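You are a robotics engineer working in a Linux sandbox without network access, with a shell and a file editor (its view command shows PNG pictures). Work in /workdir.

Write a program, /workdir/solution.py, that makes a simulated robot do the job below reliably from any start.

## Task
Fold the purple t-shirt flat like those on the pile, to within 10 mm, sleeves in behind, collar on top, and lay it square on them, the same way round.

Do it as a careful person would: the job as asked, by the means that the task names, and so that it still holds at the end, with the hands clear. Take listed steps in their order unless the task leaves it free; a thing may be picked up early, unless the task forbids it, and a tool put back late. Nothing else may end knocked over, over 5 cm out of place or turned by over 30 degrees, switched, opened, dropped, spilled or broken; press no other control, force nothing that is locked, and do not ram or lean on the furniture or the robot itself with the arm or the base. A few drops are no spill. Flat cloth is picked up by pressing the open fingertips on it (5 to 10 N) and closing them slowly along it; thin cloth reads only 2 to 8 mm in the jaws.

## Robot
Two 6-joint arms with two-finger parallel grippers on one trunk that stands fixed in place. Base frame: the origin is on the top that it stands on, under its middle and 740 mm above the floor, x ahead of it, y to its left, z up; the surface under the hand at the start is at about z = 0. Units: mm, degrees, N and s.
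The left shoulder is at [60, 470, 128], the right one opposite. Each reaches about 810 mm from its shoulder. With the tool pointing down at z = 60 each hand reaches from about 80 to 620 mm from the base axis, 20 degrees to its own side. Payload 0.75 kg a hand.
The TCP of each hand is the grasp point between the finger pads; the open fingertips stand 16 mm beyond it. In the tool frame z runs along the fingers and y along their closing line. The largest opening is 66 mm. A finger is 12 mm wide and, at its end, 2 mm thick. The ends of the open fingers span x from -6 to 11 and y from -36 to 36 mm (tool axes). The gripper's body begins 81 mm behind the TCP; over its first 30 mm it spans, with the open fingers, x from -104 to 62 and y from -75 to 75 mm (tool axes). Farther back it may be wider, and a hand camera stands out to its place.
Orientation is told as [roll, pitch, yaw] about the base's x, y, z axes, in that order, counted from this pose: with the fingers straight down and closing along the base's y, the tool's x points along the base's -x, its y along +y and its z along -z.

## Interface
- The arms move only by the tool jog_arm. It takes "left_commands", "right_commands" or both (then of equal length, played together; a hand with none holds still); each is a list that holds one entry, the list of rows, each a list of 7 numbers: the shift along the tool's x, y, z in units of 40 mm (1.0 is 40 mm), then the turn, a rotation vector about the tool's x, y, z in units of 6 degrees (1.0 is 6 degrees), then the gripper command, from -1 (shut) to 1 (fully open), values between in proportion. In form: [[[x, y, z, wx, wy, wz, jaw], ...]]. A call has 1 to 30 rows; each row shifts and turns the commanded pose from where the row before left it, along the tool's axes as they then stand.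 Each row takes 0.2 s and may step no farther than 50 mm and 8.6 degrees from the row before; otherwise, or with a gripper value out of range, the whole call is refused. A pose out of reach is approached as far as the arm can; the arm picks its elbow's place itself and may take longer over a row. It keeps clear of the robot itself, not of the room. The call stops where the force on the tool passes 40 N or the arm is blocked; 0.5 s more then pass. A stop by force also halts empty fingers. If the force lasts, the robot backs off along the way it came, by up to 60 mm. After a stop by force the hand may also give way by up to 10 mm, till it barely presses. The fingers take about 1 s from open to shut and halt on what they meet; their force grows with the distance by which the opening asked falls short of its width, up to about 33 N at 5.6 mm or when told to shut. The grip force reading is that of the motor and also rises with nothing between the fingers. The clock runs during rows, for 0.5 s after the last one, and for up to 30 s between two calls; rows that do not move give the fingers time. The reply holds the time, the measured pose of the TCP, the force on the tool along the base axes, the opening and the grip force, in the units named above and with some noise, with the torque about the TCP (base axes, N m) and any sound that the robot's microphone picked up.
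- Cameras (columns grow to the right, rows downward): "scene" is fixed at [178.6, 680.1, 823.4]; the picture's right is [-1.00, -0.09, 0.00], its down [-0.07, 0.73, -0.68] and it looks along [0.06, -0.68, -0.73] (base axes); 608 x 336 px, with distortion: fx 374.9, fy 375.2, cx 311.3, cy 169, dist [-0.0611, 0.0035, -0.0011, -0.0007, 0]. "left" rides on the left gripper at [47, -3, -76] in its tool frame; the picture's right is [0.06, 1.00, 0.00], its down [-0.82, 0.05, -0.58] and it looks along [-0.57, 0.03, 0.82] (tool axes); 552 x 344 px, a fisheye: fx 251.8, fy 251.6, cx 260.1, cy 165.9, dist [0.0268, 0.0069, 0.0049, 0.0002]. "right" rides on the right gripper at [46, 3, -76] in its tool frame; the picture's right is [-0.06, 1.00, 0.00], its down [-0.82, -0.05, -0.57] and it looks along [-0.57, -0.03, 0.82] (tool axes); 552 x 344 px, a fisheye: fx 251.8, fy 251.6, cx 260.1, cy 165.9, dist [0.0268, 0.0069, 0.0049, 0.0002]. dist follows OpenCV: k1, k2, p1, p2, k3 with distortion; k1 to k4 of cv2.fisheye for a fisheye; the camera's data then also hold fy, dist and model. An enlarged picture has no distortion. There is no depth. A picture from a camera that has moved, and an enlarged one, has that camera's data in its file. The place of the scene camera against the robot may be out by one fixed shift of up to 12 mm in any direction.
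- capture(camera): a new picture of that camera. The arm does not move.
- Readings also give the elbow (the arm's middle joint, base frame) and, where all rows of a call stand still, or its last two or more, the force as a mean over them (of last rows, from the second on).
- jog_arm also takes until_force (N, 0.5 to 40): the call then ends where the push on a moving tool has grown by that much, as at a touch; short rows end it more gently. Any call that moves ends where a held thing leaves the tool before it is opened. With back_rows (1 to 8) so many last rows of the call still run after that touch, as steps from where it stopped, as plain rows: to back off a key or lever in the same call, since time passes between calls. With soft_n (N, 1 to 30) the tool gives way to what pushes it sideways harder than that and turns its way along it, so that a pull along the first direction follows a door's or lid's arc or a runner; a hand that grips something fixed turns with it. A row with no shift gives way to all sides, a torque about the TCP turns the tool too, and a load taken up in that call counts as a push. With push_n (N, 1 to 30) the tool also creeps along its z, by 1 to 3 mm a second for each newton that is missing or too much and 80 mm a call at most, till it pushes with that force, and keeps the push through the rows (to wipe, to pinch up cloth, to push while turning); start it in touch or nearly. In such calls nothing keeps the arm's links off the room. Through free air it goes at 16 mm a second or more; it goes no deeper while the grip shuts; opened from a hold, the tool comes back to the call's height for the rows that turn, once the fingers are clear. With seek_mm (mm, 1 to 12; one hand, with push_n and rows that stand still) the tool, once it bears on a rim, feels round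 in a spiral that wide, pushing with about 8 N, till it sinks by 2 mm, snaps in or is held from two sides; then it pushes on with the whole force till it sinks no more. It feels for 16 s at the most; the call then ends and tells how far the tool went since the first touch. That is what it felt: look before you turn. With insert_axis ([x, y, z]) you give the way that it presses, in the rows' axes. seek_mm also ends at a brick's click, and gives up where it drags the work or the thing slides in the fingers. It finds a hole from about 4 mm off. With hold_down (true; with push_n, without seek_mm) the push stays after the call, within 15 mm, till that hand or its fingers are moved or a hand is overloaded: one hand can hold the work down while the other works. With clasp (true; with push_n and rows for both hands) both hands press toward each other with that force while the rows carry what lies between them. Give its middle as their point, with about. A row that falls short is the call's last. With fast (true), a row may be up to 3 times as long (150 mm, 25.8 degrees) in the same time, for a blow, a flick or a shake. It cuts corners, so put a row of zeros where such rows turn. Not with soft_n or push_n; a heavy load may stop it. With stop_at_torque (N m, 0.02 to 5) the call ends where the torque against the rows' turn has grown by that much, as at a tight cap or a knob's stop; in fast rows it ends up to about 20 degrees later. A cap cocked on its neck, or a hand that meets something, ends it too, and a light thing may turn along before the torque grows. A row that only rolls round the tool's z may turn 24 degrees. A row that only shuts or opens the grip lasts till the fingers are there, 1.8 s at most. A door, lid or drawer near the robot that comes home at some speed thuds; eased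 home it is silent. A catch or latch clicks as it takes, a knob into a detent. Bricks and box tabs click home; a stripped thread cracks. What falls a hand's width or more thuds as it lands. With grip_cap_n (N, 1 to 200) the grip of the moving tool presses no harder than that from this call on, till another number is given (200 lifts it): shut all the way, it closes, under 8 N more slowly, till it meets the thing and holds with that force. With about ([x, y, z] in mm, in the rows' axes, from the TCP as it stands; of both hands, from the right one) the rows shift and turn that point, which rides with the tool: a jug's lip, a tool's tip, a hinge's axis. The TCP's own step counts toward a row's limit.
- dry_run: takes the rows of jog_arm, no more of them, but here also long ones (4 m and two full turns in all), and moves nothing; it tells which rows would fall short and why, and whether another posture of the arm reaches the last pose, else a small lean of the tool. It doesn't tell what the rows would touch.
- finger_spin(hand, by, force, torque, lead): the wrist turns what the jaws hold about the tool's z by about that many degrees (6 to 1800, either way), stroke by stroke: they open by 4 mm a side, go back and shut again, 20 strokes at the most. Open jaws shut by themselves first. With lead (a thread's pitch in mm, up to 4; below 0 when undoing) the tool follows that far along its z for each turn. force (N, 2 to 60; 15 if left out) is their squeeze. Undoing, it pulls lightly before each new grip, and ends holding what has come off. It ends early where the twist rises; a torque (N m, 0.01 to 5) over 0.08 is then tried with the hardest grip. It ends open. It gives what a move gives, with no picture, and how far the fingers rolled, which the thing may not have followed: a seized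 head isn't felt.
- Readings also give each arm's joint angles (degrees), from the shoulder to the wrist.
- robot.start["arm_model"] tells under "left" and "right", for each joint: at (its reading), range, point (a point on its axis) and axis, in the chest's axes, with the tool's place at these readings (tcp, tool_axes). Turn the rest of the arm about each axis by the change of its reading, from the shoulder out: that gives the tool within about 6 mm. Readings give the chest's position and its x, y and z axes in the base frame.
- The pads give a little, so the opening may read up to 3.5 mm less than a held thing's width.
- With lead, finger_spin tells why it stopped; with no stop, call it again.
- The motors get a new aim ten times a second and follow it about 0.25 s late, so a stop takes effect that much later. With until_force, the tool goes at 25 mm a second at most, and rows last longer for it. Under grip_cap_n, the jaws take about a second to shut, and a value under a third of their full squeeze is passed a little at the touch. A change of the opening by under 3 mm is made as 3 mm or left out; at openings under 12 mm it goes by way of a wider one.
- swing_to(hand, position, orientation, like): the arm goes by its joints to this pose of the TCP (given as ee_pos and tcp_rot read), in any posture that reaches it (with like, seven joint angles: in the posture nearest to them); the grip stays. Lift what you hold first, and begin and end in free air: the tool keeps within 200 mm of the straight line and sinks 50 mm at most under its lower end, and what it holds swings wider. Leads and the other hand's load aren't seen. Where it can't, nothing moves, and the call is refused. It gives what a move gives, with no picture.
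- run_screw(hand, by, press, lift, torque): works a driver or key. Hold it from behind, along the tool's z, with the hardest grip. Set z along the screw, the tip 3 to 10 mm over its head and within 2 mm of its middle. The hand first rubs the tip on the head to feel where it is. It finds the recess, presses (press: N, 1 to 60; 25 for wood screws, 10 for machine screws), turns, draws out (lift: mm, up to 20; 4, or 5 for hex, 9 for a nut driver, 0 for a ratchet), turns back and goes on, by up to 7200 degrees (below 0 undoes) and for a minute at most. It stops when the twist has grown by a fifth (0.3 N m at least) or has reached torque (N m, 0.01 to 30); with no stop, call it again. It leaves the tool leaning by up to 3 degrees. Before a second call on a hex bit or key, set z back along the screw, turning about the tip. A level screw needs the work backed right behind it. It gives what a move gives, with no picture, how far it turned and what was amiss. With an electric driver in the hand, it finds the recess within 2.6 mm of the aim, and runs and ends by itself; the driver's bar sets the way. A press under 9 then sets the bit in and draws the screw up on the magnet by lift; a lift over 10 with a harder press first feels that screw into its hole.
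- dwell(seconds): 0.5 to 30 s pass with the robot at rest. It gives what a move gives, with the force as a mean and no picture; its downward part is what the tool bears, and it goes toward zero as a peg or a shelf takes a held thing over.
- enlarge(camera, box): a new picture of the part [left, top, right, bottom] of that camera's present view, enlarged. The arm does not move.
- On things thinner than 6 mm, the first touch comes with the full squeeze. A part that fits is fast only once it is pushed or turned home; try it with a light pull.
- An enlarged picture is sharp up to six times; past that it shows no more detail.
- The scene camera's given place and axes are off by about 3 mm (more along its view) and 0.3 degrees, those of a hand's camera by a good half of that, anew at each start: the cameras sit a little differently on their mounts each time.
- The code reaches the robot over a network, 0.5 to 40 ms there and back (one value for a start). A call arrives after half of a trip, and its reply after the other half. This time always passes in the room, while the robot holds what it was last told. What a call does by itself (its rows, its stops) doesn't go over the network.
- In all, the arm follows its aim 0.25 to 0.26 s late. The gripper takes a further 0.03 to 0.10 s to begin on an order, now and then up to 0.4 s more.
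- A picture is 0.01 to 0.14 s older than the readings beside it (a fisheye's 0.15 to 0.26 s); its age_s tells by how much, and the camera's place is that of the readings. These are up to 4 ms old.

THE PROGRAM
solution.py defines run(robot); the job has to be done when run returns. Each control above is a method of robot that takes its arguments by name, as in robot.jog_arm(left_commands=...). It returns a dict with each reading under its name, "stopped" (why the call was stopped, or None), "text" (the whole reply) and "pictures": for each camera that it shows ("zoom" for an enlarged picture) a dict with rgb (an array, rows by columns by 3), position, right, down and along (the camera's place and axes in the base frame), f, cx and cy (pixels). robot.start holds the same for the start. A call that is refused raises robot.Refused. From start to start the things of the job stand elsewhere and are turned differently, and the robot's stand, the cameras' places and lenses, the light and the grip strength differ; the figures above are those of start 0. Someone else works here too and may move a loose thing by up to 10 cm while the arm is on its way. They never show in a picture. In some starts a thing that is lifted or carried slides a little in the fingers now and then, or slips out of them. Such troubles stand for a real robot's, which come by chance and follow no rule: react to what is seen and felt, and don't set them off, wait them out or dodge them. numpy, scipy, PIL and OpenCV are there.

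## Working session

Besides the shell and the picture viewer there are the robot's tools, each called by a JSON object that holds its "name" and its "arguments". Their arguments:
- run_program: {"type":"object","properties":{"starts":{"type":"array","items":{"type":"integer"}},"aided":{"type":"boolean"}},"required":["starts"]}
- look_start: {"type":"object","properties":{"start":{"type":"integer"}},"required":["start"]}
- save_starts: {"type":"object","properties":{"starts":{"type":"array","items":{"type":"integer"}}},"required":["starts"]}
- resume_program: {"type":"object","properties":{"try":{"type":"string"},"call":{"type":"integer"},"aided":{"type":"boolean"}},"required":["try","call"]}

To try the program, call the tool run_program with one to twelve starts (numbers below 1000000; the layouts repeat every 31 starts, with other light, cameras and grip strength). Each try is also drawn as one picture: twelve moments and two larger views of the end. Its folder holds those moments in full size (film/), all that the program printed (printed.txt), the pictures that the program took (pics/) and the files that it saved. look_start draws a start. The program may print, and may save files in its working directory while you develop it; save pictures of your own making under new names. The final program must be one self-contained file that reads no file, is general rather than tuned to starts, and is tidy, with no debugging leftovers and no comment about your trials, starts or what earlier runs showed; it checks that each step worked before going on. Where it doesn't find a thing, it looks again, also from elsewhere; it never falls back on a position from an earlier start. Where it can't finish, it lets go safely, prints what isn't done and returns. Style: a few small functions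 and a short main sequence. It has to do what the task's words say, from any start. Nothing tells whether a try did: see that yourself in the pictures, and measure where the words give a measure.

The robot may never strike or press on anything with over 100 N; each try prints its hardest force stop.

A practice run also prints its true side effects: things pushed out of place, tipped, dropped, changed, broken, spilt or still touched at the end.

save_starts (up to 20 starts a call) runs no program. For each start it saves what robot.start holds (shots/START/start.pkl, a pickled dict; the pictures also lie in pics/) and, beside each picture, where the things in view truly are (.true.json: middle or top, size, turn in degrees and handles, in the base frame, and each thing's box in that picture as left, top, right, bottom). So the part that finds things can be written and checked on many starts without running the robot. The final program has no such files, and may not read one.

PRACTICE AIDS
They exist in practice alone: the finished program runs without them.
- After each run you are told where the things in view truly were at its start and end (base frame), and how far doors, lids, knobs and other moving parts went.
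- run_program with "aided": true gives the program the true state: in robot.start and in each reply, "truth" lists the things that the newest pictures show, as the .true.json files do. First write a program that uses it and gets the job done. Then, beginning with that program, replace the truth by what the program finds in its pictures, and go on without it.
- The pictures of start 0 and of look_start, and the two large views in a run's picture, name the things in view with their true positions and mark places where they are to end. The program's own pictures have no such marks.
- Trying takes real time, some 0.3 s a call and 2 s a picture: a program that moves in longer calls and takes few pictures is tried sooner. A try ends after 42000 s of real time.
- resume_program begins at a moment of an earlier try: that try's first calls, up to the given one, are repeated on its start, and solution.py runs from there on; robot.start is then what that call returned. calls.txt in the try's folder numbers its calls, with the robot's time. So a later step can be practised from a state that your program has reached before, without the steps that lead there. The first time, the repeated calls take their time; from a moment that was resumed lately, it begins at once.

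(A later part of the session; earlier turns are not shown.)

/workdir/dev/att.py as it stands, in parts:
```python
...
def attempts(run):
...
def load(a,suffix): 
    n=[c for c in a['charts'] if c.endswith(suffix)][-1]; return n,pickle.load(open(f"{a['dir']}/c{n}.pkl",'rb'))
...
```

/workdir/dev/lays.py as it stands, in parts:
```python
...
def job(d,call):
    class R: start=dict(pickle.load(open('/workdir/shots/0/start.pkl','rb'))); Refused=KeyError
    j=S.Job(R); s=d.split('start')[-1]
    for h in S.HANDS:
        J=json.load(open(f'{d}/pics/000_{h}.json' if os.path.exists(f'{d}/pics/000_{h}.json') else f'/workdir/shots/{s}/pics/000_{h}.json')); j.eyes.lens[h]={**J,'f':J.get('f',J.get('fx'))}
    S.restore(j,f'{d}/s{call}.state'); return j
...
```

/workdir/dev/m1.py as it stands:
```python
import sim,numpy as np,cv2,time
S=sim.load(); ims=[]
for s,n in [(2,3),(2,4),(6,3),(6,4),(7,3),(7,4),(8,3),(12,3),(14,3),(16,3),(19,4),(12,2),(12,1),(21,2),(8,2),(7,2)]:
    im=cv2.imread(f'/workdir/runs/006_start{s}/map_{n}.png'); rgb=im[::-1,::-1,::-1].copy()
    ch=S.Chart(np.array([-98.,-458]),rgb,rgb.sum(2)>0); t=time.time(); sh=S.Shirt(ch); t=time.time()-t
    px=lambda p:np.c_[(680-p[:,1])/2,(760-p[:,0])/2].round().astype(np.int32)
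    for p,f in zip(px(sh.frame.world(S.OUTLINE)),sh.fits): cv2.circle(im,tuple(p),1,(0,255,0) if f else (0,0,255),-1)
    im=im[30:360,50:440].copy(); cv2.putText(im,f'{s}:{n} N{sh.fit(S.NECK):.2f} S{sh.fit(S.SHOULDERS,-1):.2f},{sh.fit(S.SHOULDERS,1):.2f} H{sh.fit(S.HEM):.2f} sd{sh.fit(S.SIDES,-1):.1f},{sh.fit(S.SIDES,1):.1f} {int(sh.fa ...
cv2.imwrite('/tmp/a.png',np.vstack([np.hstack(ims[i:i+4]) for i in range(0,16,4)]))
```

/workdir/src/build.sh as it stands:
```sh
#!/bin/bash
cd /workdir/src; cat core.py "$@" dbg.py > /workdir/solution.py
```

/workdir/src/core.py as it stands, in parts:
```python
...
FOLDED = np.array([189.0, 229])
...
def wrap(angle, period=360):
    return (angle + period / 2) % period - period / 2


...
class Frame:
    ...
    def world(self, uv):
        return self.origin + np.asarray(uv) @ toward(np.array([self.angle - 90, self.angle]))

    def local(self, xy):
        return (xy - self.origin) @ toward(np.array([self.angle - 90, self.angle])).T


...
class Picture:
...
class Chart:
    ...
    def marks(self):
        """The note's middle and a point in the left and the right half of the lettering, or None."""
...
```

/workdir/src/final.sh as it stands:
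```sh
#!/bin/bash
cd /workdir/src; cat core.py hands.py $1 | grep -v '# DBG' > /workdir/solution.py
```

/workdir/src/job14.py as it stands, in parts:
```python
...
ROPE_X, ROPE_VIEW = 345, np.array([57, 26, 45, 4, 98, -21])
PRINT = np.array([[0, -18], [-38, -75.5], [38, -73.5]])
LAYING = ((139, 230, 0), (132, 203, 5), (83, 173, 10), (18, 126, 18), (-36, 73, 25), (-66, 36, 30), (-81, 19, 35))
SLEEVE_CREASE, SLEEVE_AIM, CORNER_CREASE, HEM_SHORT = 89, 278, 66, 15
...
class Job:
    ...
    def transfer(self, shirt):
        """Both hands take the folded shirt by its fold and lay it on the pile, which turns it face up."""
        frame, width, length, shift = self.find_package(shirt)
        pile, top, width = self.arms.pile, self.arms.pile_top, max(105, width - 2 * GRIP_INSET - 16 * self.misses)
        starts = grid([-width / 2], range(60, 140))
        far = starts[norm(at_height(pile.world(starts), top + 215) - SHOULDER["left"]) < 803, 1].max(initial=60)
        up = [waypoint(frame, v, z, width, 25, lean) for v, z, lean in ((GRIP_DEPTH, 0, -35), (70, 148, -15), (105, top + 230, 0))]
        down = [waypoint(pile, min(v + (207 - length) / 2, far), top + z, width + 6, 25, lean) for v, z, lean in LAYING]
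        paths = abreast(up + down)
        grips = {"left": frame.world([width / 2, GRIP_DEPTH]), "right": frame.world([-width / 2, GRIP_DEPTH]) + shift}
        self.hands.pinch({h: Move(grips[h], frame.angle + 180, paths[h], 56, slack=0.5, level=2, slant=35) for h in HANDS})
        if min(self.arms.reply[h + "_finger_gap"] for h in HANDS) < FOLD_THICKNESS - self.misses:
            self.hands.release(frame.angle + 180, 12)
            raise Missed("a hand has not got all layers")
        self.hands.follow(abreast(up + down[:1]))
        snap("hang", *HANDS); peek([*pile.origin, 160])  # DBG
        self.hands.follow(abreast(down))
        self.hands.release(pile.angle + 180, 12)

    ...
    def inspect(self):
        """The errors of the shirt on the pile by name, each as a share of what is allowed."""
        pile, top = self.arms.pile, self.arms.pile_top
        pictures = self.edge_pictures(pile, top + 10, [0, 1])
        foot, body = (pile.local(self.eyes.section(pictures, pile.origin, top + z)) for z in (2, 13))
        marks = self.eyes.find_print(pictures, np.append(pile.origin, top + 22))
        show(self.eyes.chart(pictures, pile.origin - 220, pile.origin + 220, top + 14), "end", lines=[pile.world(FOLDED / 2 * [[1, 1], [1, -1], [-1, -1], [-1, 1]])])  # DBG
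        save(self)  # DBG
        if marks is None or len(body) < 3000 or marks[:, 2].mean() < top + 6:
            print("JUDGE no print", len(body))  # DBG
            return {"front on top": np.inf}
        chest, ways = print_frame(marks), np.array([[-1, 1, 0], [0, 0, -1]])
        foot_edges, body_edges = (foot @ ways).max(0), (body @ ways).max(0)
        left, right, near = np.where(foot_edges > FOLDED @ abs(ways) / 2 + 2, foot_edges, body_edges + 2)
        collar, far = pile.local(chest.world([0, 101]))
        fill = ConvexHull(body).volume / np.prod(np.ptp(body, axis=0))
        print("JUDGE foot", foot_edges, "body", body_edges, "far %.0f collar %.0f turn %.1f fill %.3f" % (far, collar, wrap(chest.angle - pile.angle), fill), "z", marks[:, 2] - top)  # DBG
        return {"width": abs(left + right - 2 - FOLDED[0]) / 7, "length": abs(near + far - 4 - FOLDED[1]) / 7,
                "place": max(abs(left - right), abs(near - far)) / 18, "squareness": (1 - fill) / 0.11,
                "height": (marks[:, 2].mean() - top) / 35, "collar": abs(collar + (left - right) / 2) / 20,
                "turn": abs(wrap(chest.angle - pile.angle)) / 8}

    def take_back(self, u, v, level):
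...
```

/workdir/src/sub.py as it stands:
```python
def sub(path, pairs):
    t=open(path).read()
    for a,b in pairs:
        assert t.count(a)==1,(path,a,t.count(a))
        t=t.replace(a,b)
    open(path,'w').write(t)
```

```bash
cd /workdir/src; cp job14.py job15.py; python3 - <<'E'
from sub import sub
sub('job15.py', [
("(207 - length) / 2", "(211 - length) / 2"),
("""foot_edges, body_edges + 2)
        collar, far = pile.local(chest.world([0, 101]))
""", """foot_edges, body_edges + 2) - 1
        collar, far = pile.local(chest.world(COLLAR))
"""),
("""        return {"width": abs(left + right - 2 - FOLDED[0]) / 7, "length": abs(near + far - 4 - FOLDED[1]) / 7,
                "place": max(abs(left - right), abs(near - far)) / 18, "squareness": (1 - fill) / 0.11,
                "height": (marks[:, 2].mean() - top) / 35, "collar": abs(collar + (left - right) / 2) / 20,
                "turn": abs(wrap(chest.angle - pile.angle)) / 8}
""", """        overhang = [[left, near], [right, far]] - FOLDED / 2
        print(f"The shirt measures {left + right:.0f} by {near + far:.0f} mm; its edges are up to {abs(overhang).max():.0f} mm off.")
        return {"size": abs(overhang.sum(0)).max() / 7, "edges": abs(overhang).max() / 9, "squareness": (1 - fill) / 0.11,
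                "height": (marks[:, 2].mean() - top) / 35, "collar": abs(collar + (left - right) / 2) / 24,
                "turn": abs(wrap(chest.angle - pile.angle)) / 12}
"""),
("PRINT = np.array([[0, -18], [-38, -75.5], [38, -73.5]])\n", "PRINT, COLLAR = np.array([[0, -18], [-38, -75.5], [38, -73.5]]), np.array([-5, 98])\n"),
])
E
diff job14.py job15.py; ./build.sh hands.py job15.py m1.py; cd ../dev; cat > t37.py <<'E'
from lays import *
for a in attempts('037'):
    if not(a['pack'] and 'judge' in a): continue
    d=a['dir']; n,c=load(a,'end'); j=job(d,c['call']); P=[S.Picture(*p) for p in pickle.load(open(f"{d}/p{n.split('_')[0]}.pkl",'rb'))]
    import importlib.util
    spec=importlib.util.spec_from_file_location('fin','/tmp/fin.py'); F=importlib.util.module_from_spec(spec); spec.loader.exec_module(F)
    j.edge_pictures=lambda *x:P
    print(a['start'],a['k'],{k:round(float(v),2) for k,v in F.Job.inspect(j).items()})
    if a['start'] in ('15',15): break
E
cat ../src/core.py ../src/hands.py ../src/job15.py | grep -v '# DBG' > /tmp/fin.py; time python3 t37.py
```

```text
7c7
< PRINT = np.array([[0, -18], [-38, -75.5], [38, -73.5]])
---
> PRINT, COLLAR = np.array([[0, -18], [-38, -75.5], [38, -73.5]]), np.array([-5, 98])
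432c432
<         down = [waypoint(pile, min(v + (207 - length) / 2, far), top + z, width + 6, 25, lean) for v, z, lean in LAYING]
---
>         down = [waypoint(pile, min(v + (211 - length) / 2, far), top + z, width + 6, 25, lean) for v, z, lean in LAYING]
481,482c481,482
<         left, right, near = np.where(foot_edges > FOLDED @ abs(ways) / 2 + 2, foot_edges, body_edges + 2)
<         collar, far = pile.local(chest.world([0, 101]))
---
>         left, right, near = np.where(foot_edges > FOLDED @ abs(ways) / 2 + 2, foot_edges, body_edges + 2) - 1
>         collar, far = pile.local(chest.world(COLLAR))
485,488c485,489
<         return {"width": abs(left + right - 2 - FOLDED[0]) / 7, "length": abs(near + far - 4 - FOLDED[1]) / 7,
<                 "place": max(abs(left - right), abs(near - far)) / 18, "squareness": (1 - fill) / 0.11,
<                 "height": (marks[:, 2].mean() - top) / 35, "collar": abs(collar + (left - right) / 2) / 20,
<                 "turn": abs(wrap(chest.angle - pile.angle)) / 8}
---
>         overhang = [[left, near], [right, far]] - FOLDED / 2
>         print(f"The shirt measures {left + right:.0f} by {near + far:.0f} mm; its edges are up to {abs(overhang).max():.0f} mm off.")
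>         return {"size": abs(overhang.sum(0)).max() / 7, "edges": abs(overhang).max() / 9, "squareness": (1 - fill) / 0.11,
>                 "height": (marks[:, 2].mean() - top) / 35, "collar": abs(collar + (left - right) / 2) / 24,
>                 "turn": abs(wrap(chest.angle - pile.angle)) / 12}
The shirt measures 195 by 228 mm; its edges are up to 3 mm off.
4 1 {'size': 0.83, 'edges': 0.34, 'squareness': 0.85, 'height': 0.98, 'collar': 0.34, 'turn': 0.42}
The shirt measures 191 by 233 mm; its edges are up to 2 mm off.
4 2 {'size': 0.62, 'edges': 0.27, 'squareness': 0.67, 'height': 0.87, 'collar': 0.26, 'turn': 0.3}
The shirt measures 191 by 228 mm; its edges are up to 6 mm off.
4 3 {'size': 0.22, 'edges': 0.69, 'squareness': 0.74, 'height': 0.87, 'collar': 0.86, 'turn': 1.05}
The shirt measures 190 by 225 mm; its edges are up to 10 mm off.
6 1 {'size': 0.57, 'edges': 1.06, 'squareness': 0.78, 'height': 0.89, 'collar': 0.71, 'turn': 0.31}
The shirt measures 191 by 223 mm; its edges are up to 7 mm off.
6 2 {'size': 0.8, 'edges': 0.76, 'squareness': 0.85, 'height': 0.82, 'collar': 0.11, 'turn': 0.23}
The shirt measures 194 by 230 mm; its edges are up to 7 mm off.
7 1 {'size': 0.69, 'edges': 0.81, 'squareness': 0.84, 'height': 0.79, 'collar': 0.2, 'turn': 0.63}
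The shirt measures 186 by 232 mm; its edges are up to 7 mm off.
7 2 {'size': 0.44, 'edges': 0.74, 'squareness': 0.63, 'height': 0.94, 'collar': 0.43, 'turn': 0.52}
The shirt measures 194 by 227 mm; its edges are up to 8 mm off.
8 1 {'size': 0.67, 'edges': 0.93, 'squareness': 0.62, 'height': 0.73, 'collar': 0.54, 'turn': 0.06}
The shirt measures 182 by 232 mm; its edges are up to 10 mm off.
8 2 {'size': 1.03, 'edges': 1.14, 'squareness': 0.69, 'height': 0.87, 'collar': 0.5, 'turn': 0.05}
The shirt measures 197 by 225 mm; its edges are up to 13 mm off.
9 1 {'size': 1.07, 'edges': 1.45, 'squareness': 0.79, 'height': 0.81, 'collar': 0.54, 'turn': 0.82}
The shirt measures 202 by 223 mm; its edges are up to 13 mm off.
9 2 {'size': 1.85, 'edges': 1.49, 'squareness': 1.08, 'height': 0.89, 'collar': 0.13, 'turn': 0.53}
The shirt measures 188 by 233 mm; its edges are up to 11 mm off.
10 1 {'size': 0.61, 'edges': 1.21, 'squareness': 0.83, 'height': 0.86, 'collar': 0.28, 'turn': 0.41}
The shirt measures 185 by 228 mm; its edges are up to 6 mm off.
10 2 {'size': 0.57, 'edges': 0.64, 'squareness': 0.61, 'height': 0.82, 'collar': 0.02, 'turn': 0.1}
The shirt measures 181 by 222 mm; its edges are up to 9 mm off.
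15 1 {'size': 1.1, 'edges': 1.01, 'squareness': 0.63, 'height': 0.88, 'collar': 0.25, 'turn': 0.23}
real	0m5.281s
user	0m4.977s
sys	0m0.430s
```

```bash
cd /workdir/src; ./final.sh job15.py; cd ..; python3 -m py_compile solution.py && python3 -m pyflakes solution.py; grep -n -E "DBG|SPY|snap|show\(|_pickle|open\(" solution.py; wc -l solution.py
```

```text
1255 solution.py
python3.13: No module named pyflakes
```

{"name": "run_program", "arguments": {"starts": [122]}}

```text
start 122: the program ran to its end; ended at 41 s after 19 calls; force stops 0; side effects: none; picture: runs/038_start122/film.png
truly, at the start (base frame, mm): purple choir t-shirt middle [136.0, -20.0, 30.0], its own corners (two of the hem, then the upper outer ends) [[167.0, -38.0, 2.0], [146.0, -93.0, 2.0], [172.0, -61.0, 23.0], [102.0, -12.0, 1.0]], the middle of its top edge [89.0, -75.0, 3.0], 21% lying open; folded purple t-shirt middle [94.0, 261.0, 52.0], turned 114.0 degrees; folded purple t-shirt middle [95.0, 266.0, 31.0], turned 115.0 degrees; folded purple t-shirt middle [87.0, 267.0, 10.0], turned 113.0 degrees
truly, at the end (base frame, mm): purple choir t-shirt middle [136.0, -20.0, 30.0], its own corners (two of the hem, then the upper outer ends) [[167.0, -38.0, 2.0], [146.0, -93.0, 2.0], [172.0, -61.0, 23.0], [102.0, -12.0, 1.0]], the middle of its top edge [89.0, -75.0, 3.0], 21% lying open; folded purple t-shirt middle [94.0, 261.0, 52.0], turned 114.0 degrees; folded purple t-shirt middle [95.0, 266.0, 31.0], turned 115.0 degrees; folded purple t-shirt middle [87.0, 267.0, 10.0], turned 113.0 degrees
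Looking for the pile again: no print is in view
Looking for the pile again: no print is in view
Looking for the pile again: no print is in view
Looking for the pile again: no print is in view
Not done for the shirt: folding it and laying it on the pile (no pile stands on the right, and only the left has room for folding)
```

{"name": "run_program", "arguments": {"starts": [100,101,102,103,104,105,106,107,108,109,110,111]}}

```text
start 100: the program ran to its end; ended at 863 s after 398 calls; force stops 0; side effects: none; picture: runs/039_start100/film.png
truly, at the start (base frame, mm): purple choir t-shirt middle [161.0, 160.0, 30.0], its own corners (two of the hem, then the upper outer ends) [[125.0, 160.0, 2.0], [115.0, 218.0, 2.0], [109.0, 177.0, 23.0], [194.0, 172.0, 1.0]], the middle of its top edge [173.0, 232.0, 3.0], 21% lying open; music book middle [557.0, -403.0, 24.0], turned -1.0 degrees; music book middle [558.0, -403.0, 8.0], turned -1.0 degrees; stock box middle [630.0, 500.0, 28.0], turned -95.0 degrees; folded purple t-shirt middle [138.0, -198.0, 52.0], turned -105.0 degrees; folded purple t-shirt middle [136.0, -203.0, 31.0], turned -103.0 degrees; folded purple t-shirt middle [140.0, -208.0, 10.0], turned -106.0 degrees
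truly, at the end (base frame, mm): purple choir t-shirt middle [126.0, -194.0, 79.0], its own corners (two of the hem, then the upper outer ends) [[222.0, -185.0, 73.0], [181.0, -271.0, 64.0], [149.0, -161.0, 93.0], [131.0, -249.0, 86.0]], the middle of its top edge [246.0, -231.0, 64.0], 28% lying open; music book middle [557.0, -403.0, 24.0], turned -1.0 degrees; music book middle [558.0, -403.0, 8.0], turned -1.0 degrees; folded purple t-shirt middle [138.0, -198.0, 52.0], turned -105.0 degrees; stock box middle [630.0, 500.0, 28.0], turned -95.0 degrees; folded purple t-shirt middle [136.0, -203.0, 31.0], turned -103.0 degrees
The shirt measures 196 by 232 mm; its edges are up to 6 mm off.
Attempt 1, errors as shares of what is allowed: {'size': 1.03, 'edges': 0.68, 'squareness': 0.91, 'height': 0.74, 'collar': 0.64, 'turn': 0.19}
Letting go: the shirt is not in view
Letting go: the pinch caught nothing
The shirt measures 188 by 228 mm; its edges are up to 1 mm off.
Attempt 2, errors as shares of what is allowed: {'size': 0.15, 'edges': 0.12, 'squareness': 0.77, 'height': 0.88, 'collar': 0.01, 'turn': 0.42}
The shirt lies folded on the pile.

start 101: the program ran to its end; ended at 593 s after 272 calls; force stops 0; side effects: none; picture: runs/039_start101/film.png
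truly, at the start (base frame, mm): purple choir t-shirt middle [203.0, 141.0, 30.0], its own corners (two of the hem, then the upper outer ends) [[167.0, 148.0, 2.0], [169.0, 207.0, 2.0], [155.0, 168.0, 23.0], [237.0, 146.0, 1.0]], the middle of its top edge [229.0, 209.0, 3.0], 21% lying open; music book middle [557.0, -403.0, 24.0], turned -1.0 degrees; music book middle [558.0, -403.0, 8.0], turned -1.0 degrees; folded purple t-shirt middle [174.0, -224.0, 52.0], turned -108.0 degrees; folded purple t-shirt middle [171.0, -225.0, 31.0], turned -107.0 degrees; folded purple t-shirt middle [175.0, -231.0, 10.0], turned -110.0 degrees
truly, at the end (base frame, mm): purple choir t-shirt middle [163.0, -226.0, 79.0], its own corners (two of the hem, then the upper outer ends) [[254.0, -230.0, 78.0], [237.0, -304.0, 72.0], [182.0, -202.0, 88.0], [170.0, -283.0, 84.0]], the middle of its top edge [273.0, -269.0, 64.0], 27% lying open; folded purple t-shirt middle [174.0, -224.0, 52.0], turned -108.0 degrees; music book middle [557.0, -403.0, 24.0], turned -1.0 degrees; music book middle [558.0, -403.0, 8.0], turned -1.0 degrees; folded purple t-shirt middle [171.0, -225.0, 31.0], turned -107.0 degrees; folded purple t-shirt middle [175.0, -231.0, 10.0], turned -110.0 degrees; stock box middle [630.0, 500.0, 28.0], turned -95.0 degrees
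Letting go: stopped in row 3 (right hand): the held thing left the tool; the commanded pose is now the measured one
The shirt measures 189 by 222 mm; its edges are up to 4 mm off.
Attempt 1, errors as shares of what is allowed: {'size': 0.96, 'edges': 0.41, 'squareness': 0.93, 'height': 0.87, 'collar': 0.05, 'turn': 0.47}
The shirt lies folded on the pile.

start 102: the program ran to its end; ended at 537 s after 248 calls; force stops 0; side effects: none; picture: runs/039_start102/film.png
truly, at the start (base frame, mm): purple choir t-shirt middle [184.0, 132.0, 30.0], its own corners (two of the hem, then the upper outer ends) [[151.0, 149.0, 2.0], [169.0, 205.0, 2.0], [145.0, 171.0, 23.0], [218.0, 127.0, 1.0]], the middle of its top edge [226.0, 190.0, 3.0], 21% lying open; music book middle [557.0, -453.0, 24.0], turned -1.0 degrees; music book middle [558.0, -453.0, 8.0], turned -1.0 degrees; folded purple t-shirt middle [185.0, -191.0, 52.0], turned -74.0 degrees; folded purple t-shirt middle [184.0, -191.0, 31.0], turned -73.0 degrees; folded purple t-shirt middle [192.0, -192.0, 10.0], turned -75.0 degrees; stock box middle [630.0, 450.0, 28.0], turned -95.0 degrees
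truly, at the end (base frame, mm): purple choir t-shirt middle [173.0, -192.0, 76.0], its own corners (two of the hem, then the upper outer ends) [[258.0, -109.0, 68.0], [256.0, -197.0, 65.0], [202.0, -159.0, 84.0], [212.0, -218.0, 73.0]], the middle of its top edge [287.0, -165.0, 64.0], 29% lying open; music book middle [557.0, -453.0, 24.0], turned -1.0 degrees; music book middle [558.0, -453.0, 8.0], turned -1.0 degrees; folded purple t-shirt middle [185.0, -191.0, 52.0], turned -74.0 degrees; folded purple t-shirt middle [184.0, -191.0, 31.0], turned -73.0 degrees; stock box middle [630.0, 450.0, 28.0], turned -95.0 degrees; folded purple t-shirt middle [192.0, -192.0, 10.0], turned -75.0 degrees
The shirt measures 193 by 224 mm; its edges are up to 5 mm off.
Attempt 1, errors as shares of what is allowed: {'size': 0.65, 'edges': 0.59, 'squareness': 0.64, 'height': 0.74, 'collar': 0.14, 'turn': 0.2}
The shirt lies folded on the pile.

start 103: the program ran to its end; ended at 402 s after 193 calls; force stops 0; side effects: none; picture: runs/039_start103/film.png
truly, at the start (base frame, mm): purple choir t-shirt middle [200.0, 218.0, 30.0], its own corners (two of the hem, then the upper outer ends) [[165.0, 231.0, 2.0], [177.0, 289.0, 2.0], [157.0, 252.0, 23.0], [234.0, 217.0, 1.0]], the middle of its top edge [235.0, 281.0, 3.0], 21% lying open; music book middle [557.0, -403.0, 24.0], turned -1.0 degrees; music book middle [558.0, -403.0, 8.0], turned -1.0 degrees; folded purple t-shirt middle [231.0, -272.0, 52.0], turned -115.0 degrees; folded purple t-shirt middle [228.0, -268.0, 31.0], turned -114.0 degrees; folded purple t-shirt middle [231.0, -275.0, 10.0], turned -117.0 degrees; stock box middle [630.0, 500.0, 28.0], turned -95.0 degrees
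truly, at the end (base frame, mm): purple choir t-shirt middle [219.0, -266.0, 80.0], its own corners (two of the hem, then the upper outer ends) [[309.0, -294.0, 71.0], [277.0, -301.0, 66.0], [256.0, -246.0, 97.0], [226.0, -327.0, 84.0]], the middle of its top edge [314.0, -330.0, 64.0], 27% lying open; folded purple t-shirt middle [231.0, -272.0, 52.0], turned -115.0 degrees; folded purple t-shirt middle [228.0, -268.0, 31.0], turned -114.0 degrees; folded purple t-shirt middle [231.0, -275.0, 10.0], turned -117.0 degrees; music book middle [557.0, -403.0, 24.0], turned -1.0 degrees; music book middle [558.0, -403.0, 8.0], turned -1.0 degrees; stock box middle [630.0, 500.0, 28.0], turned -95.0 degrees
The shirt measures 183 by 228 mm; its edges are up to 4 mm off.
Attempt 1, errors as shares of what is allowed: {'size': 0.9, 'edges': 0.48, 'squareness': 0.88, 'height': 0.88, 'collar': 0.69, 'turn': 0.57}
The shirt lies folded on the pile.

start 104: the program ran to its end; ended at 3328 s after 1465 calls; force stops 0; side effects: none; picture: runs/039_start104/film.png
truly, at the start (base frame, mm): purple choir t-shirt middle [75.0, 132.0, 30.0], its own corners (two of the hem, then the upper outer ends) [[47.0, 156.0, 2.0], [77.0, 206.0, 2.0], [46.0, 178.0, 23.0], [107.0, 119.0, 1.0]], the middle of its top edge [130.0, 179.0, 3.0], 20% lying open; music book middle [457.0, -453.0, 24.0], turned -1.0 degrees; music book middle [458.0, -453.0, 8.0], turned -1.0 degrees; stock box middle [530.0, 450.0, 28.0], turned -95.0 degrees; pencil middle [545.0, 630.0, 3.0], turned -60.0 degrees
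truly, at the end (base frame, mm): purple choir t-shirt middle [230.0, 181.0, 15.0], its own corners (two of the hem, then the upper outer ends) [[115.0, 201.0, 13.0], [150.0, 232.0, 14.0], [258.0, 219.0, 15.0], [214.0, 126.0, 18.0]], the middle of its top edge [125.0, 211.0, 2.0], 24% lying open; music book middle [457.0, -453.0, 24.0], turned -1.0 degrees; music book middle [458.0, -453.0, 8.0], turned -1.0 degrees; stock box middle [531.0, 450.0, 28.0], turned -94.0 degrees; pencil middle [545.0, 630.0, 3.0], turned -60.0 degrees
A view was left out: a pose was out of reach
Letting go: a pose was out of reach
Attempt 1, errors as shares of what is allowed: {'folding it and laying it on the pile': inf}
Letting go: the cloth is not in the jaws
Letting go: a pose was out of reach
Attempt 2, errors as shares of what is allowed: {'folding it and laying it on the pile': inf}
The shirt measures 184 by 224 mm; its edges are up to 17 mm off.
Attempt 3, errors as shares of what is allowed: {'size': 0.74, 'edges': 1.92, 'squareness': 0.96, 'height': 0.99, 'collar': 1.42, 'turn': 0.57}
Letting go: the shirt is not in view
Letting go: the cloth is not in the jaws
A view was left out: a pose was out of reach
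A view was left out: a pose was out of reach
Letting go: a pose was out of reach
Attempt 4, errors as shares of what is allowed: {'folding it and laying it on the pile': inf}
Letting go: a pose was out of reach
Attempt 5, errors as shares of what is allowed: {'folding it and laying it on the pile': inf}
The shirt measures 181 by 223 mm; its edges are up to 15 mm off.
Attempt 6, errors as shares of what is allowed: {'size': 1.1, 'edges': 1.62, 'squareness': 0.94, 'height': 0.96, 'collar': 1.21, 'turn': 0.67}
Letting go: the shirt is not in view
A view was left out: a pose was out of reach
A view was left out: a pose was out of reach
A view was left out: a pose was out of reach
A view was left out: a pose was out of reach
A view was left out: a pose was out of reach
Letting go: list index out of range
The right hand stopped on its way back: a pose was out of reach
Attempt 7, errors as shares of what is allowed: {'folding it and laying it on the pile': inf}
A view was left out: a pose was out of reach
A view was left out: a pose was out of reach
Letting go: the shirt is not in view
The right hand stopped on its way back: a pose was out of reach
Letting go: a pose was out of reach
The right hand stopped on its way back: a pose was out of reach
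Letting go: a pose was out of reach
The right hand stopped on its way back: a pose was out of reach
Letting go: a pose was out of reach
Letting go: the pinch caught nothing
Letting go: the pinch caught nothing
Letting go: the pinch caught nothing
Letting go: the pinch caught nothing
Not done for the shirt: folding it and laying it on the pile (the shirt was not found)

start 105: the program ran to its end; ended at 2825 s after 1277 calls; force stops 0; side effects: none; picture: runs/039_start105/film.png
truly, at the start (base frame, mm): purple choir t-shirt middle [107.0, 166.0, 30.0], its own corners (two of the hem, then the upper outer ends) [[80.0, 190.0, 2.0], [111.0, 240.0, 2.0], [79.0, 213.0, 23.0], [139.0, 153.0, 1.0]], the middle of its top edge [163.0, 211.0, 3.0], 21% lying open; music book middle [557.0, -403.0, 24.0], turned -1.0 degrees; music book middle [558.0, -403.0, 8.0], turned -1.0 degrees; folded purple t-shirt middle [257.0, -259.0, 52.0], turned -67.0 degrees; folded purple t-shirt middle [256.0, -263.0, 31.0], turned -66.0 degrees; folded purple t-shirt middle [264.0, -264.0, 10.0], turned -69.0 degrees
truly, at the end (base frame, mm): purple choir t-shirt middle [245.0, -266.0, 80.0], its own corners (two of the hem, then the upper outer ends) [[327.0, -225.0, 71.0], [355.0, -283.0, 67.0], [237.0, -200.0, 86.0], [272.0, -307.0, 86.0]], the middle of its top edge [360.0, -220.0, 64.0], 27% lying open; folded purple t-shirt middle [257.0, -259.0, 52.0], turned -68.0 degrees; folded purple t-shirt middle [256.0, -263.0, 31.0], turned -66.0 degrees; folded purple t-shirt middle [264.0, -264.0, 10.0], turned -69.0 degrees; music book middle [557.0, -403.0, 24.0], turned -1.0 degrees; music book middle [558.0, -403.0, 8.0], turned -1.0 degrees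; stock box middle [630.0, 500.0, 28.0], turned -95.0 degrees
The shirt measures 179 by 226 mm; its edges are up to 7 mm off.
Attempt 1, errors as shares of what is allowed: {'size': 1.41, 'edges': 0.75, 'squareness': 0.92, 'height': 0.95, 'collar': 0.0, 'turn': 0.26}
Letting go: the shirt is not in view
The shirt measures 191 by 220 mm; its edges are up to 7 mm off.
Attempt 2, errors as shares of what is allowed: {'size': 1.27, 'edges': 0.78, 'squareness': 0.92, 'height': 0.82, 'collar': 0.23, 'turn': 0.3}
Letting go: the shirt is not in view
Letting go: stopped in row 3 (left hand): the held thing left the tool; the commanded pose is now the measured one
The shirt measures 175 by 222 mm; its edges are up to 13 mm off.
Attempt 3, errors as shares of what is allowed: {'size': 1.93, 'edges': 1.41, 'squareness': 1.1, 'height': 0.81, 'collar': 0.2, 'turn': 0.44}
Letting go: the shirt is not in view
The shirt measures 176 by 218 mm; its edges are up to 15 mm off.
Attempt 4, errors as shares of what is allowed: {'size': 1.91, 'edges': 1.71, 'squareness': 0.81, 'height': 0.81, 'collar': 0.72, 'turn': 0.41}
Letting go: the shirt is not in view
The cloth is thick here: stopped in row 5 (right hand): the held thing left the tool; the commanded pose is now the measured one
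The shirt measures 175 by 227 mm; its edges are up to 9 mm off.
Attempt 5, errors as shares of what is allowed: {'size': 2.02, 'edges': 1.01, 'squareness': 0.75, 'height': 0.77, 'collar': 0.68, 'turn': 0.51}
Letting go: the shirt is not in view
The shirt measures 187 by 225 mm; its edges are up to 3 mm off.
Attempt 6, errors as shares of what is allowed: {'size': 0.54, 'edges': 0.32, 'squareness': 0.78, 'height': 0.85, 'collar': 0.01, 'turn': 0.3}
The shirt lies folded on the pile.

start 106: the program ran to its end; ended at 1374 s after 633 calls; force stops 0; side effects: none; picture: runs/039_start106/film.png
truly, at the start (base frame, mm): purple choir t-shirt middle [205.0, 57.0, 30.0], its own corners (two of the hem, then the upper outer ends) [[168.0, 54.0, 2.0], [154.0, 110.0, 2.0], [152.0, 69.0, 23.0], [236.0, 71.0, 1.0]], the middle of its top edge [210.0, 129.0, 3.0], 21% lying open; folded purple t-shirt middle [266.0, -226.0, 52.0], turned -114.0 degrees; folded purple t-shirt middle [263.0, -223.0, 31.0], turned -113.0 degrees; folded purple t-shirt middle [266.0, -229.0, 10.0], turned -115.0 degrees; stock box middle [630.0, 400.0, 28.0], turned -95.0 degrees; pencil middle [645.0, 580.0, 3.0], turned -60.0 degrees
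truly, at the end (base frame, mm): purple choir t-shirt middle [258.0, -223.0, 81.0], its own corners (two of the hem, then the upper outer ends) [[343.0, -224.0, 70.0], [329.0, -278.0, 65.0], [288.0, -178.0, 94.0], [249.0, -273.0, 87.0]], the middle of its top edge [367.0, -275.0, 64.0], 27% lying open; music book middle [557.0, -503.0, 24.0], turned -1.0 degrees; folded purple t-shirt middle [266.0, -226.0, 52.0], turned -114.0 degrees; music book middle [558.0, -503.0, 8.0], turned -1.0 degrees; folded purple t-shirt middle [263.0, -223.0, 31.0], turned -113.0 degrees; folded purple t-shirt middle [266.0, -229.0, 10.0], turned -115.0 degrees
The shirt measures 199 by 218 mm; its edges are up to 11 mm off.
Attempt 1, errors as shares of what is allowed: {'size': 1.64, 'edges': 1.19, 'squareness': 1.6, 'height': 0.92, 'collar': 0.37, 'turn': 0.59}
Letting go: the shirt is not in view
The shirt measures 195 by 216 mm; its edges are up to 12 mm off.
Attempt 2, errors as shares of what is allowed: {'size': 1.86, 'edges': 1.35, 'squareness': 1.1, 'height': 0.78, 'collar': 0.87, 'turn': 0.05}
Letting go: the shirt is not in view
The shirt measures 187 by 228 mm; its edges are up to 5 mm off.
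Attempt 3, errors as shares of what is allowed: {'size': 0.29, 'edges': 0.55, 'squareness': 0.74, 'height': 0.91, 'collar': 0.27, 'turn': 0.34}
The shirt lies folded on the pile.

start 107: the program ran to its end; ended at 672 s after 320 calls; force stops 0; side effects: none; picture: runs/039_start107/film.png
truly, at the start (base frame, mm): purple choir t-shirt middle [158.0, 104.0, 30.0], its own corners (two of the hem, then the upper outer ends) [[126.0, 122.0, 2.0], [146.0, 177.0, 2.0], [120.0, 144.0, 23.0], [191.0, 98.0, 1.0]], the middle of its top edge [203.0, 160.0, 3.0], 21% lying open; music book middle [507.0, -453.0, 24.0], turned -1.0 degrees; music book middle [508.0, -453.0, 8.0], turned -1.0 degrees; stock box middle [580.0, 450.0, 28.0], turned -95.0 degrees; folded purple t-shirt middle [127.0, -220.0, 52.0], turned -65.0 degrees; folded purple t-shirt middle [126.0, -226.0, 31.0], turned -64.0 degrees; pencil middle [595.0, 630.0, 3.0], turned -60.0 degrees; folded purple t-shirt middle [134.0, -227.0, 10.0], turned -67.0 degrees
truly, at the end (base frame, mm): purple choir t-shirt middle [116.0, -225.0, 77.0], its own corners (two of the hem, then the upper outer ends) [[187.0, -162.0, 72.0], [172.0, -201.0, 69.0], [145.0, -179.0, 86.0], [157.0, -244.0, 82.0]], the middle of its top edge [232.0, -184.0, 64.0], 28% lying open; music book middle [507.0, -453.0, 24.0], turned -1.0 degrees; music book middle [508.0, -453.0, 8.0], turned -1.0 degrees; stock box middle [580.0, 450.0, 28.0], turned -95.0 degrees; folded purple t-shirt middle [127.0, -220.0, 52.0], turned -65.0 degrees; folded purple t-shirt middle [126.0, -226.0, 31.0], turned -64.0 degrees; folded purple t-shirt middle [134.0, -227.0, 10.0], turned -67.0 degrees; pencil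 middle [595.0, 630.0, 3.0], turned -60.0 degrees
Letting go: the cloth is out of reach
Letting go: the cloth is out of reach
The shirt measures 194 by 230 mm; its edges are up to 7 mm off.
Attempt 1, errors as shares of what is allowed: {'size': 0.69, 'edges': 0.72, 'squareness': 0.79, 'height': 0.78, 'collar': 0.23, 'turn': 0.25}
The shirt lies folded on the pile.

start 108: the program ran to its end; ended at 972 s after 435 calls; force stops 0; side effects: none; picture: runs/039_start108/film.png
truly, at the start (base frame, mm): purple choir t-shirt middle [181.0, 104.0, 30.0], its own corners (two of the hem, then the upper outer ends) [[144.0, 111.0, 2.0], [146.0, 170.0, 2.0], [132.0, 130.0, 23.0], [214.0, 109.0, 1.0]], the middle of its top edge [205.0, 172.0, 3.0], 21% lying open; music book middle [557.0, -503.0, 24.0], turned -1.0 degrees; music book middle [558.0, -503.0, 8.0], turned -1.0 degrees; folded purple t-shirt middle [185.0, -245.0, 52.0], turned -95.0 degrees; folded purple t-shirt middle [183.0, -248.0, 31.0], turned -94.0 degrees; folded purple t-shirt middle [189.0, -257.0, 10.0], turned -97.0 degrees; stock box middle [630.0, 400.0, 28.0], turned -95.0 degrees
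truly, at the end (base frame, mm): purple choir t-shirt middle [169.0, -245.0, 78.0], its own corners (two of the hem, then the upper outer ends) [[263.0, -220.0, 64.0], [243.0, -271.0, 74.0], [183.0, -202.0, 84.0], [187.0, -305.0, 82.0]], the middle of its top edge [287.0, -268.0, 64.0], 28% lying open; folded purple t-shirt middle [185.0, -245.0, 52.0], turned -95.0 degrees; music book middle [557.0, -503.0, 24.0], turned -1.0 degrees; folded purple t-shirt middle [183.0, -248.0, 31.0], turned -94.0 degrees; music book middle [558.0, -503.0, 8.0], turned -1.0 degrees; folded purple t-shirt middle [189.0, -257.0, 10.0], turned -97.0 degrees; stock box middle [630.0, 400.0, 28.0], turned -95.0 degrees
Letting go: stopped in row 3 (right hand): the held thing left the tool; the commanded pose is now the measured one
The shirt measures 184 by 220 mm; its edges are up to 12 mm off.
Attempt 1, errors as shares of what is allowed: {'size': 1.33, 'edges': 1.31, 'squareness': 1.09, 'height': 1.03, 'collar': 0.05, 'turn': 0.23}
Letting go: the shirt is not in view
The shirt measures 194 by 228 mm; its edges are up to 4 mm off.
Attempt 2, errors as shares of what is allowed: {'size': 0.72, 'edges': 0.47, 'squareness': 0.92, 'height': 0.82, 'collar': 0.73, 'turn': 0.69}
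The shirt lies folded on the pile.

start 109: the program ran to its end; ended at 379 s after 188 calls; force stops 0; side effects: none; picture: runs/039_start109/film.png
truly, at the start (base frame, mm): purple choir t-shirt middle [195.0, 156.0, 30.0], its own corners (two of the hem, then the upper outer ends) [[159.0, 153.0, 2.0], [146.0, 211.0, 2.0], [142.0, 169.0, 23.0], [227.0, 168.0, 1.0]], the middle of its top edge [203.0, 227.0, 3.0], 21% lying open; music book middle [557.0, -403.0, 24.0], turned -1.0 degrees; music book middle [558.0, -403.0, 8.0], turned -1.0 degrees; folded purple t-shirt middle [189.0, -184.0, 52.0], turned -71.0 degrees; folded purple t-shirt middle [188.0, -186.0, 31.0], turned -70.0 degrees; folded purple t-shirt middle [196.0, -187.0, 10.0], turned -73.0 degrees
truly, at the end (base frame, mm): purple choir t-shirt middle [180.0, -184.0, 78.0], its own corners (two of the hem, then the upper outer ends) [[267.0, -124.0, 66.0], [248.0, -187.0, 66.0], [201.0, -139.0, 86.0], [210.0, -206.0, 77.0]], the middle of its top edge [304.0, -152.0, 58.0], 30% lying open; music book middle [557.0, -403.0, 24.0], turned -1.0 degrees; music book middle [558.0, -403.0, 8.0], turned -1.0 degrees; folded purple t-shirt middle [189.0, -184.0, 52.0], turned -71.0 degrees; folded purple t-shirt middle [188.0, -186.0, 31.0], turned -70.0 degrees; stock box middle [630.0, 500.0, 28.0], turned -95.0 degrees; folded purple t-shirt middle [196.0, -187.0, 10.0], turned -73.0 degrees
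The shirt measures 190 by 234 mm; its edges are up to 6 mm off.
Attempt 1, errors as shares of what is allowed: {'size': 0.67, 'edges': 0.72, 'squareness': 0.9, 'height': 0.87, 'collar': 0.19, 'turn': 0.25}
The shirt lies folded on the pile.

start 110: the program ran to its end; ended at 8038 s after 3587 calls; force stops 4, the hardest at 41 N; side effects: none; picture: runs/039_start110/film.png
truly, at the start (base frame, mm): purple choir t-shirt middle [106.0, 176.0, 30.0], its own corners (two of the hem, then the upper outer ends) [[75.0, 196.0, 2.0], [99.0, 250.0, 2.0], [72.0, 219.0, 23.0], [139.0, 168.0, 1.0]], the middle of its top edge [155.0, 230.0, 3.0], 20% lying open; music book middle [557.0, -353.0, 24.0], turned -1.0 degrees; music book middle [558.0, -353.0, 8.0], turned -1.0 degrees
truly, at the end (base frame, mm): purple choir t-shirt middle [359.0, 381.0, 16.0], its own corners (two of the hem, then the upper outer ends) [[329.0, 275.0, 23.0], [303.0, 219.0, 2.0], [433.0, 234.0, 12.0], [334.0, 524.0, 18.0]], the middle of its top edge [334.0, 432.0, 23.0], 37% lying open; stock box middle [630.0, 550.0, 28.0], turned -95.0 degrees; music book middle [557.0, -353.0, 24.0], turned -1.0 degrees; music book middle [558.0, -353.0, 8.0], turned -1.0 degrees
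rt is not in view
Letting go: the cloth is out of reach
Attempt 2, errors as shares of what is allowed: {'folding it and laying it on the pile': inf}
Letting go: the cloth is out of reach
The cloth is thick here: stopped in row 3 (left hand): the force on the tool passed its limit at 41 N (the readings are from after the stop); the commanded pose is now the measured one
The shirt measures 239 by 229 mm; its edges are up to 49 mm off.
Attempt 3, errors as shares of what is allowed: {'size': 7.12, 'edges': 5.49, 'squareness': 1.36, 'height': 0.72, 'collar': 1.34, 'turn': 0.21}
Letting go: the shirt is not in view
Letting go: the cloth is out of reach
Letting go: the cloth is out of reach
Letting go: the shirt did not come flat
Attempt 4, errors as shares of what is allowed: {'folding it and laying it on the pile': inf}
Letting go: the cloth is out of reach
Letting go: the shirt did not come flat
Attempt 5, errors as shares of what is allowed: {'folding it and laying it on the pile': inf}
Letting go: the cloth is not in the jaws
The cloth is thick here: stopped in row 8 (left hand): the force on the tool passed its limit at 40 N (the readings are from after the stop); the commanded pose is now the measured one
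The cloth is thick here: stopped in row 4 (left hand): the force on the tool passed its limit at 41 N (the readings are from after the stop); the commanded pose is now the measured one
Letting go: the shirt did not come flat
Attempt 6, errors as shares of what is allowed: {'folding it and laying it on the pile': inf}
Letting go: the shirt did not come flat
Attempt 7, errors as shares of what is allowed: {'folding it and laying it on the pile': inf}
Letting go: the shirt did not come flat
Attempt 8, errors as shares of what is allowed: {'folding it and laying it on the pile': inf}
Letting go: the shirt did not come flat
Attempt 9, errors as shares of what is allowed: {'folding it and laying it on the pile': inf}
Letting go: a pose was out of reach
The cloth is thick here: stopped in row 6 (left hand): the force on the tool passed its limit at 40 N (the readings are from after the stop); the commanded pose is now the measured one
Letting go: the shirt did not come flat
Attempt 10, errors as shares of what is allowed: {'folding it and laying it on the pile': inf}
Letting go: the shirt did not come flat
Attempt 11, errors as shares of what is allowed: {'folding it and laying it on the pile': inf}
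Not done for the shirt: folding it and laying it on the pile

start 111: the program ran to its end; ended at 965 s after 443 calls; force stops 0; side effects: none; picture: runs/039_start111/film.png
truly, at the start (base frame, mm): purple choir t-shirt middle [136.0, 150.0, 30.0], its own corners (two of the hem, then the upper outer ends) [[100.0, 148.0, 2.0], [87.0, 206.0, 2.0], [83.0, 164.0, 23.0], [168.0, 163.0, 1.0]], the middle of its top edge [144.0, 222.0, 3.0], 21% lying open; music book middle [507.0, -453.0, 24.0], turned -1.0 degrees; music book middle [508.0, -453.0, 8.0], turned -1.0 degrees; folded purple t-shirt middle [130.0, -231.0, 52.0], turned -123.0 degrees; folded purple t-shirt middle [126.0, -226.0, 31.0], turned -122.0 degrees; folded purple t-shirt middle [128.0, -235.0, 10.0], turned -125.0 degrees; stock box middle [580.0, 450.0, 28.0], turned -95.0 degrees
truly, at the end (base frame, mm): purple choir t-shirt middle [122.0, -225.0, 79.0], its own corners (two of the hem, then the upper outer ends) [[216.0, -247.0, 71.0], [167.0, -264.0, 67.0], [159.0, -204.0, 89.0], [117.0, -277.0, 78.0]], the middle of its top edge [225.0, -300.0, 61.0], 28% lying open; music book middle [507.0, -453.0, 24.0], turned -1.0 degrees; music book middle [508.0, -453.0, 8.0], turned -1.0 degrees; stock box middle [580.0, 450.0, 28.0], turned -95.0 degrees; folded purple t-shirt middle [130.0, -231.0, 52.0], turned -123.0 degrees; folded purple t-shirt middle [126.0, -226.0, 31.0], turned -122.0 degrees; folded purple t-shirt middle [128.0, -235.0, 10.0], turned -125.0 degrees; pencil middle [595.0, 630.0, 3.0], turned -60.0 degrees
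Letting go: a hand has not got all layers
Letting go: a hand has not got all layers
The shirt measures 190 by 244 mm; its edges are up to 14 mm off.
Attempt 1, errors as shares of what is allowed: {'size': 2.2, 'edges': 1.59, 'squareness': 0.8, 'height': 0.91, 'collar': 0.5, 'turn': 0.24}
Letting go: the shirt is not in view
Letting go: the pinch caught nothing
The shirt measures 184 by 234 mm; its edges are up to 4 mm off.
Attempt 2, errors as shares of what is allowed: {'size': 0.69, 'edges': 0.44, 'squareness': 0.55, 'height': 0.93, 'collar': 0.01, 'turn': 0.16}
The shirt lies folded on the pile.
```

```bash
cd /workdir/runs; ls 039_start100 039_start100/film; ls 039_start100/pics | tail -12; for s in 100 101 102 103 104 105 106 107 108 109 110 111; do echo $s $(stat -c %y 039_start$s/calls.txt) $(ls 039_start$s/pics | wc -l); done; head -8 039_start110/printed.txt; head -5 039_start104/calls.txt
```

```text
039_start100:
calls.txt
film
film.png
pics
printed.txt
solution.py

039_start100/film:
00_0s.png
01_38s.png
02_67s.png
03_111s.png
04_143s.png
05_208s.png
06_258s.png
07_362s.png
08_455s.png
09_632s.png
10_739s.png
11_863s.png
437_right.json
437_right.png
439_right.json
439_right.png
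441_right.json
441_right.png
443_right.json
443_right.png
445_right.json
445_right.png
447_right.json
447_right.png
100 1970-01-01 00:00:00.000000000 +0000 230
101 1970-01-01 00:00:00.000000000 +0000 156
102 1970-01-01 00:00:00.000000000 +0000 148
103 1970-01-01 00:00:00.000000000 +0000 130
104 1970-01-01 00:00:00.000000000 +0000 678
105 1970-01-01 00:00:00.000000000 +0000 658
106 1970-01-01 00:00:00.000000000 +0000 336
107 1970-01-01 00:00:00.000000000 +0000 184
108 1970-01-01 00:00:00.000000000 +0000 242
109 1970-01-01 00:00:00.000000000 +0000 130
110 1970-01-01 00:00:00.000000000 +0000 1832
111 1970-01-01 00:00:00.000000000 +0000 258
Letting go: the pinch caught nothing
Letting go: the pinch caught nothing
The shirt measures 213 by 242 mm; its edges are up to 14 mm off.
Attempt 1, errors as shares of what is allowed: {'size': 3.38, 'edges': 1.5, 'squareness': 1.03, 'height': 0.77, 'collar': 0.71, 'turn': 0.23}
Letting go: the shirt is not in view
Letting go: the cloth is out of reach
Attempt 2, errors as shares of what is allowed: {'folding it and laying it on the pile': inf}
Letting go: the cloth is out of reach
1 4.4 s jog_arm
2 4.4 s capture
3 6.7 s jog_arm
4 6.7 s capture
5 13.3 s jog_arm
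```

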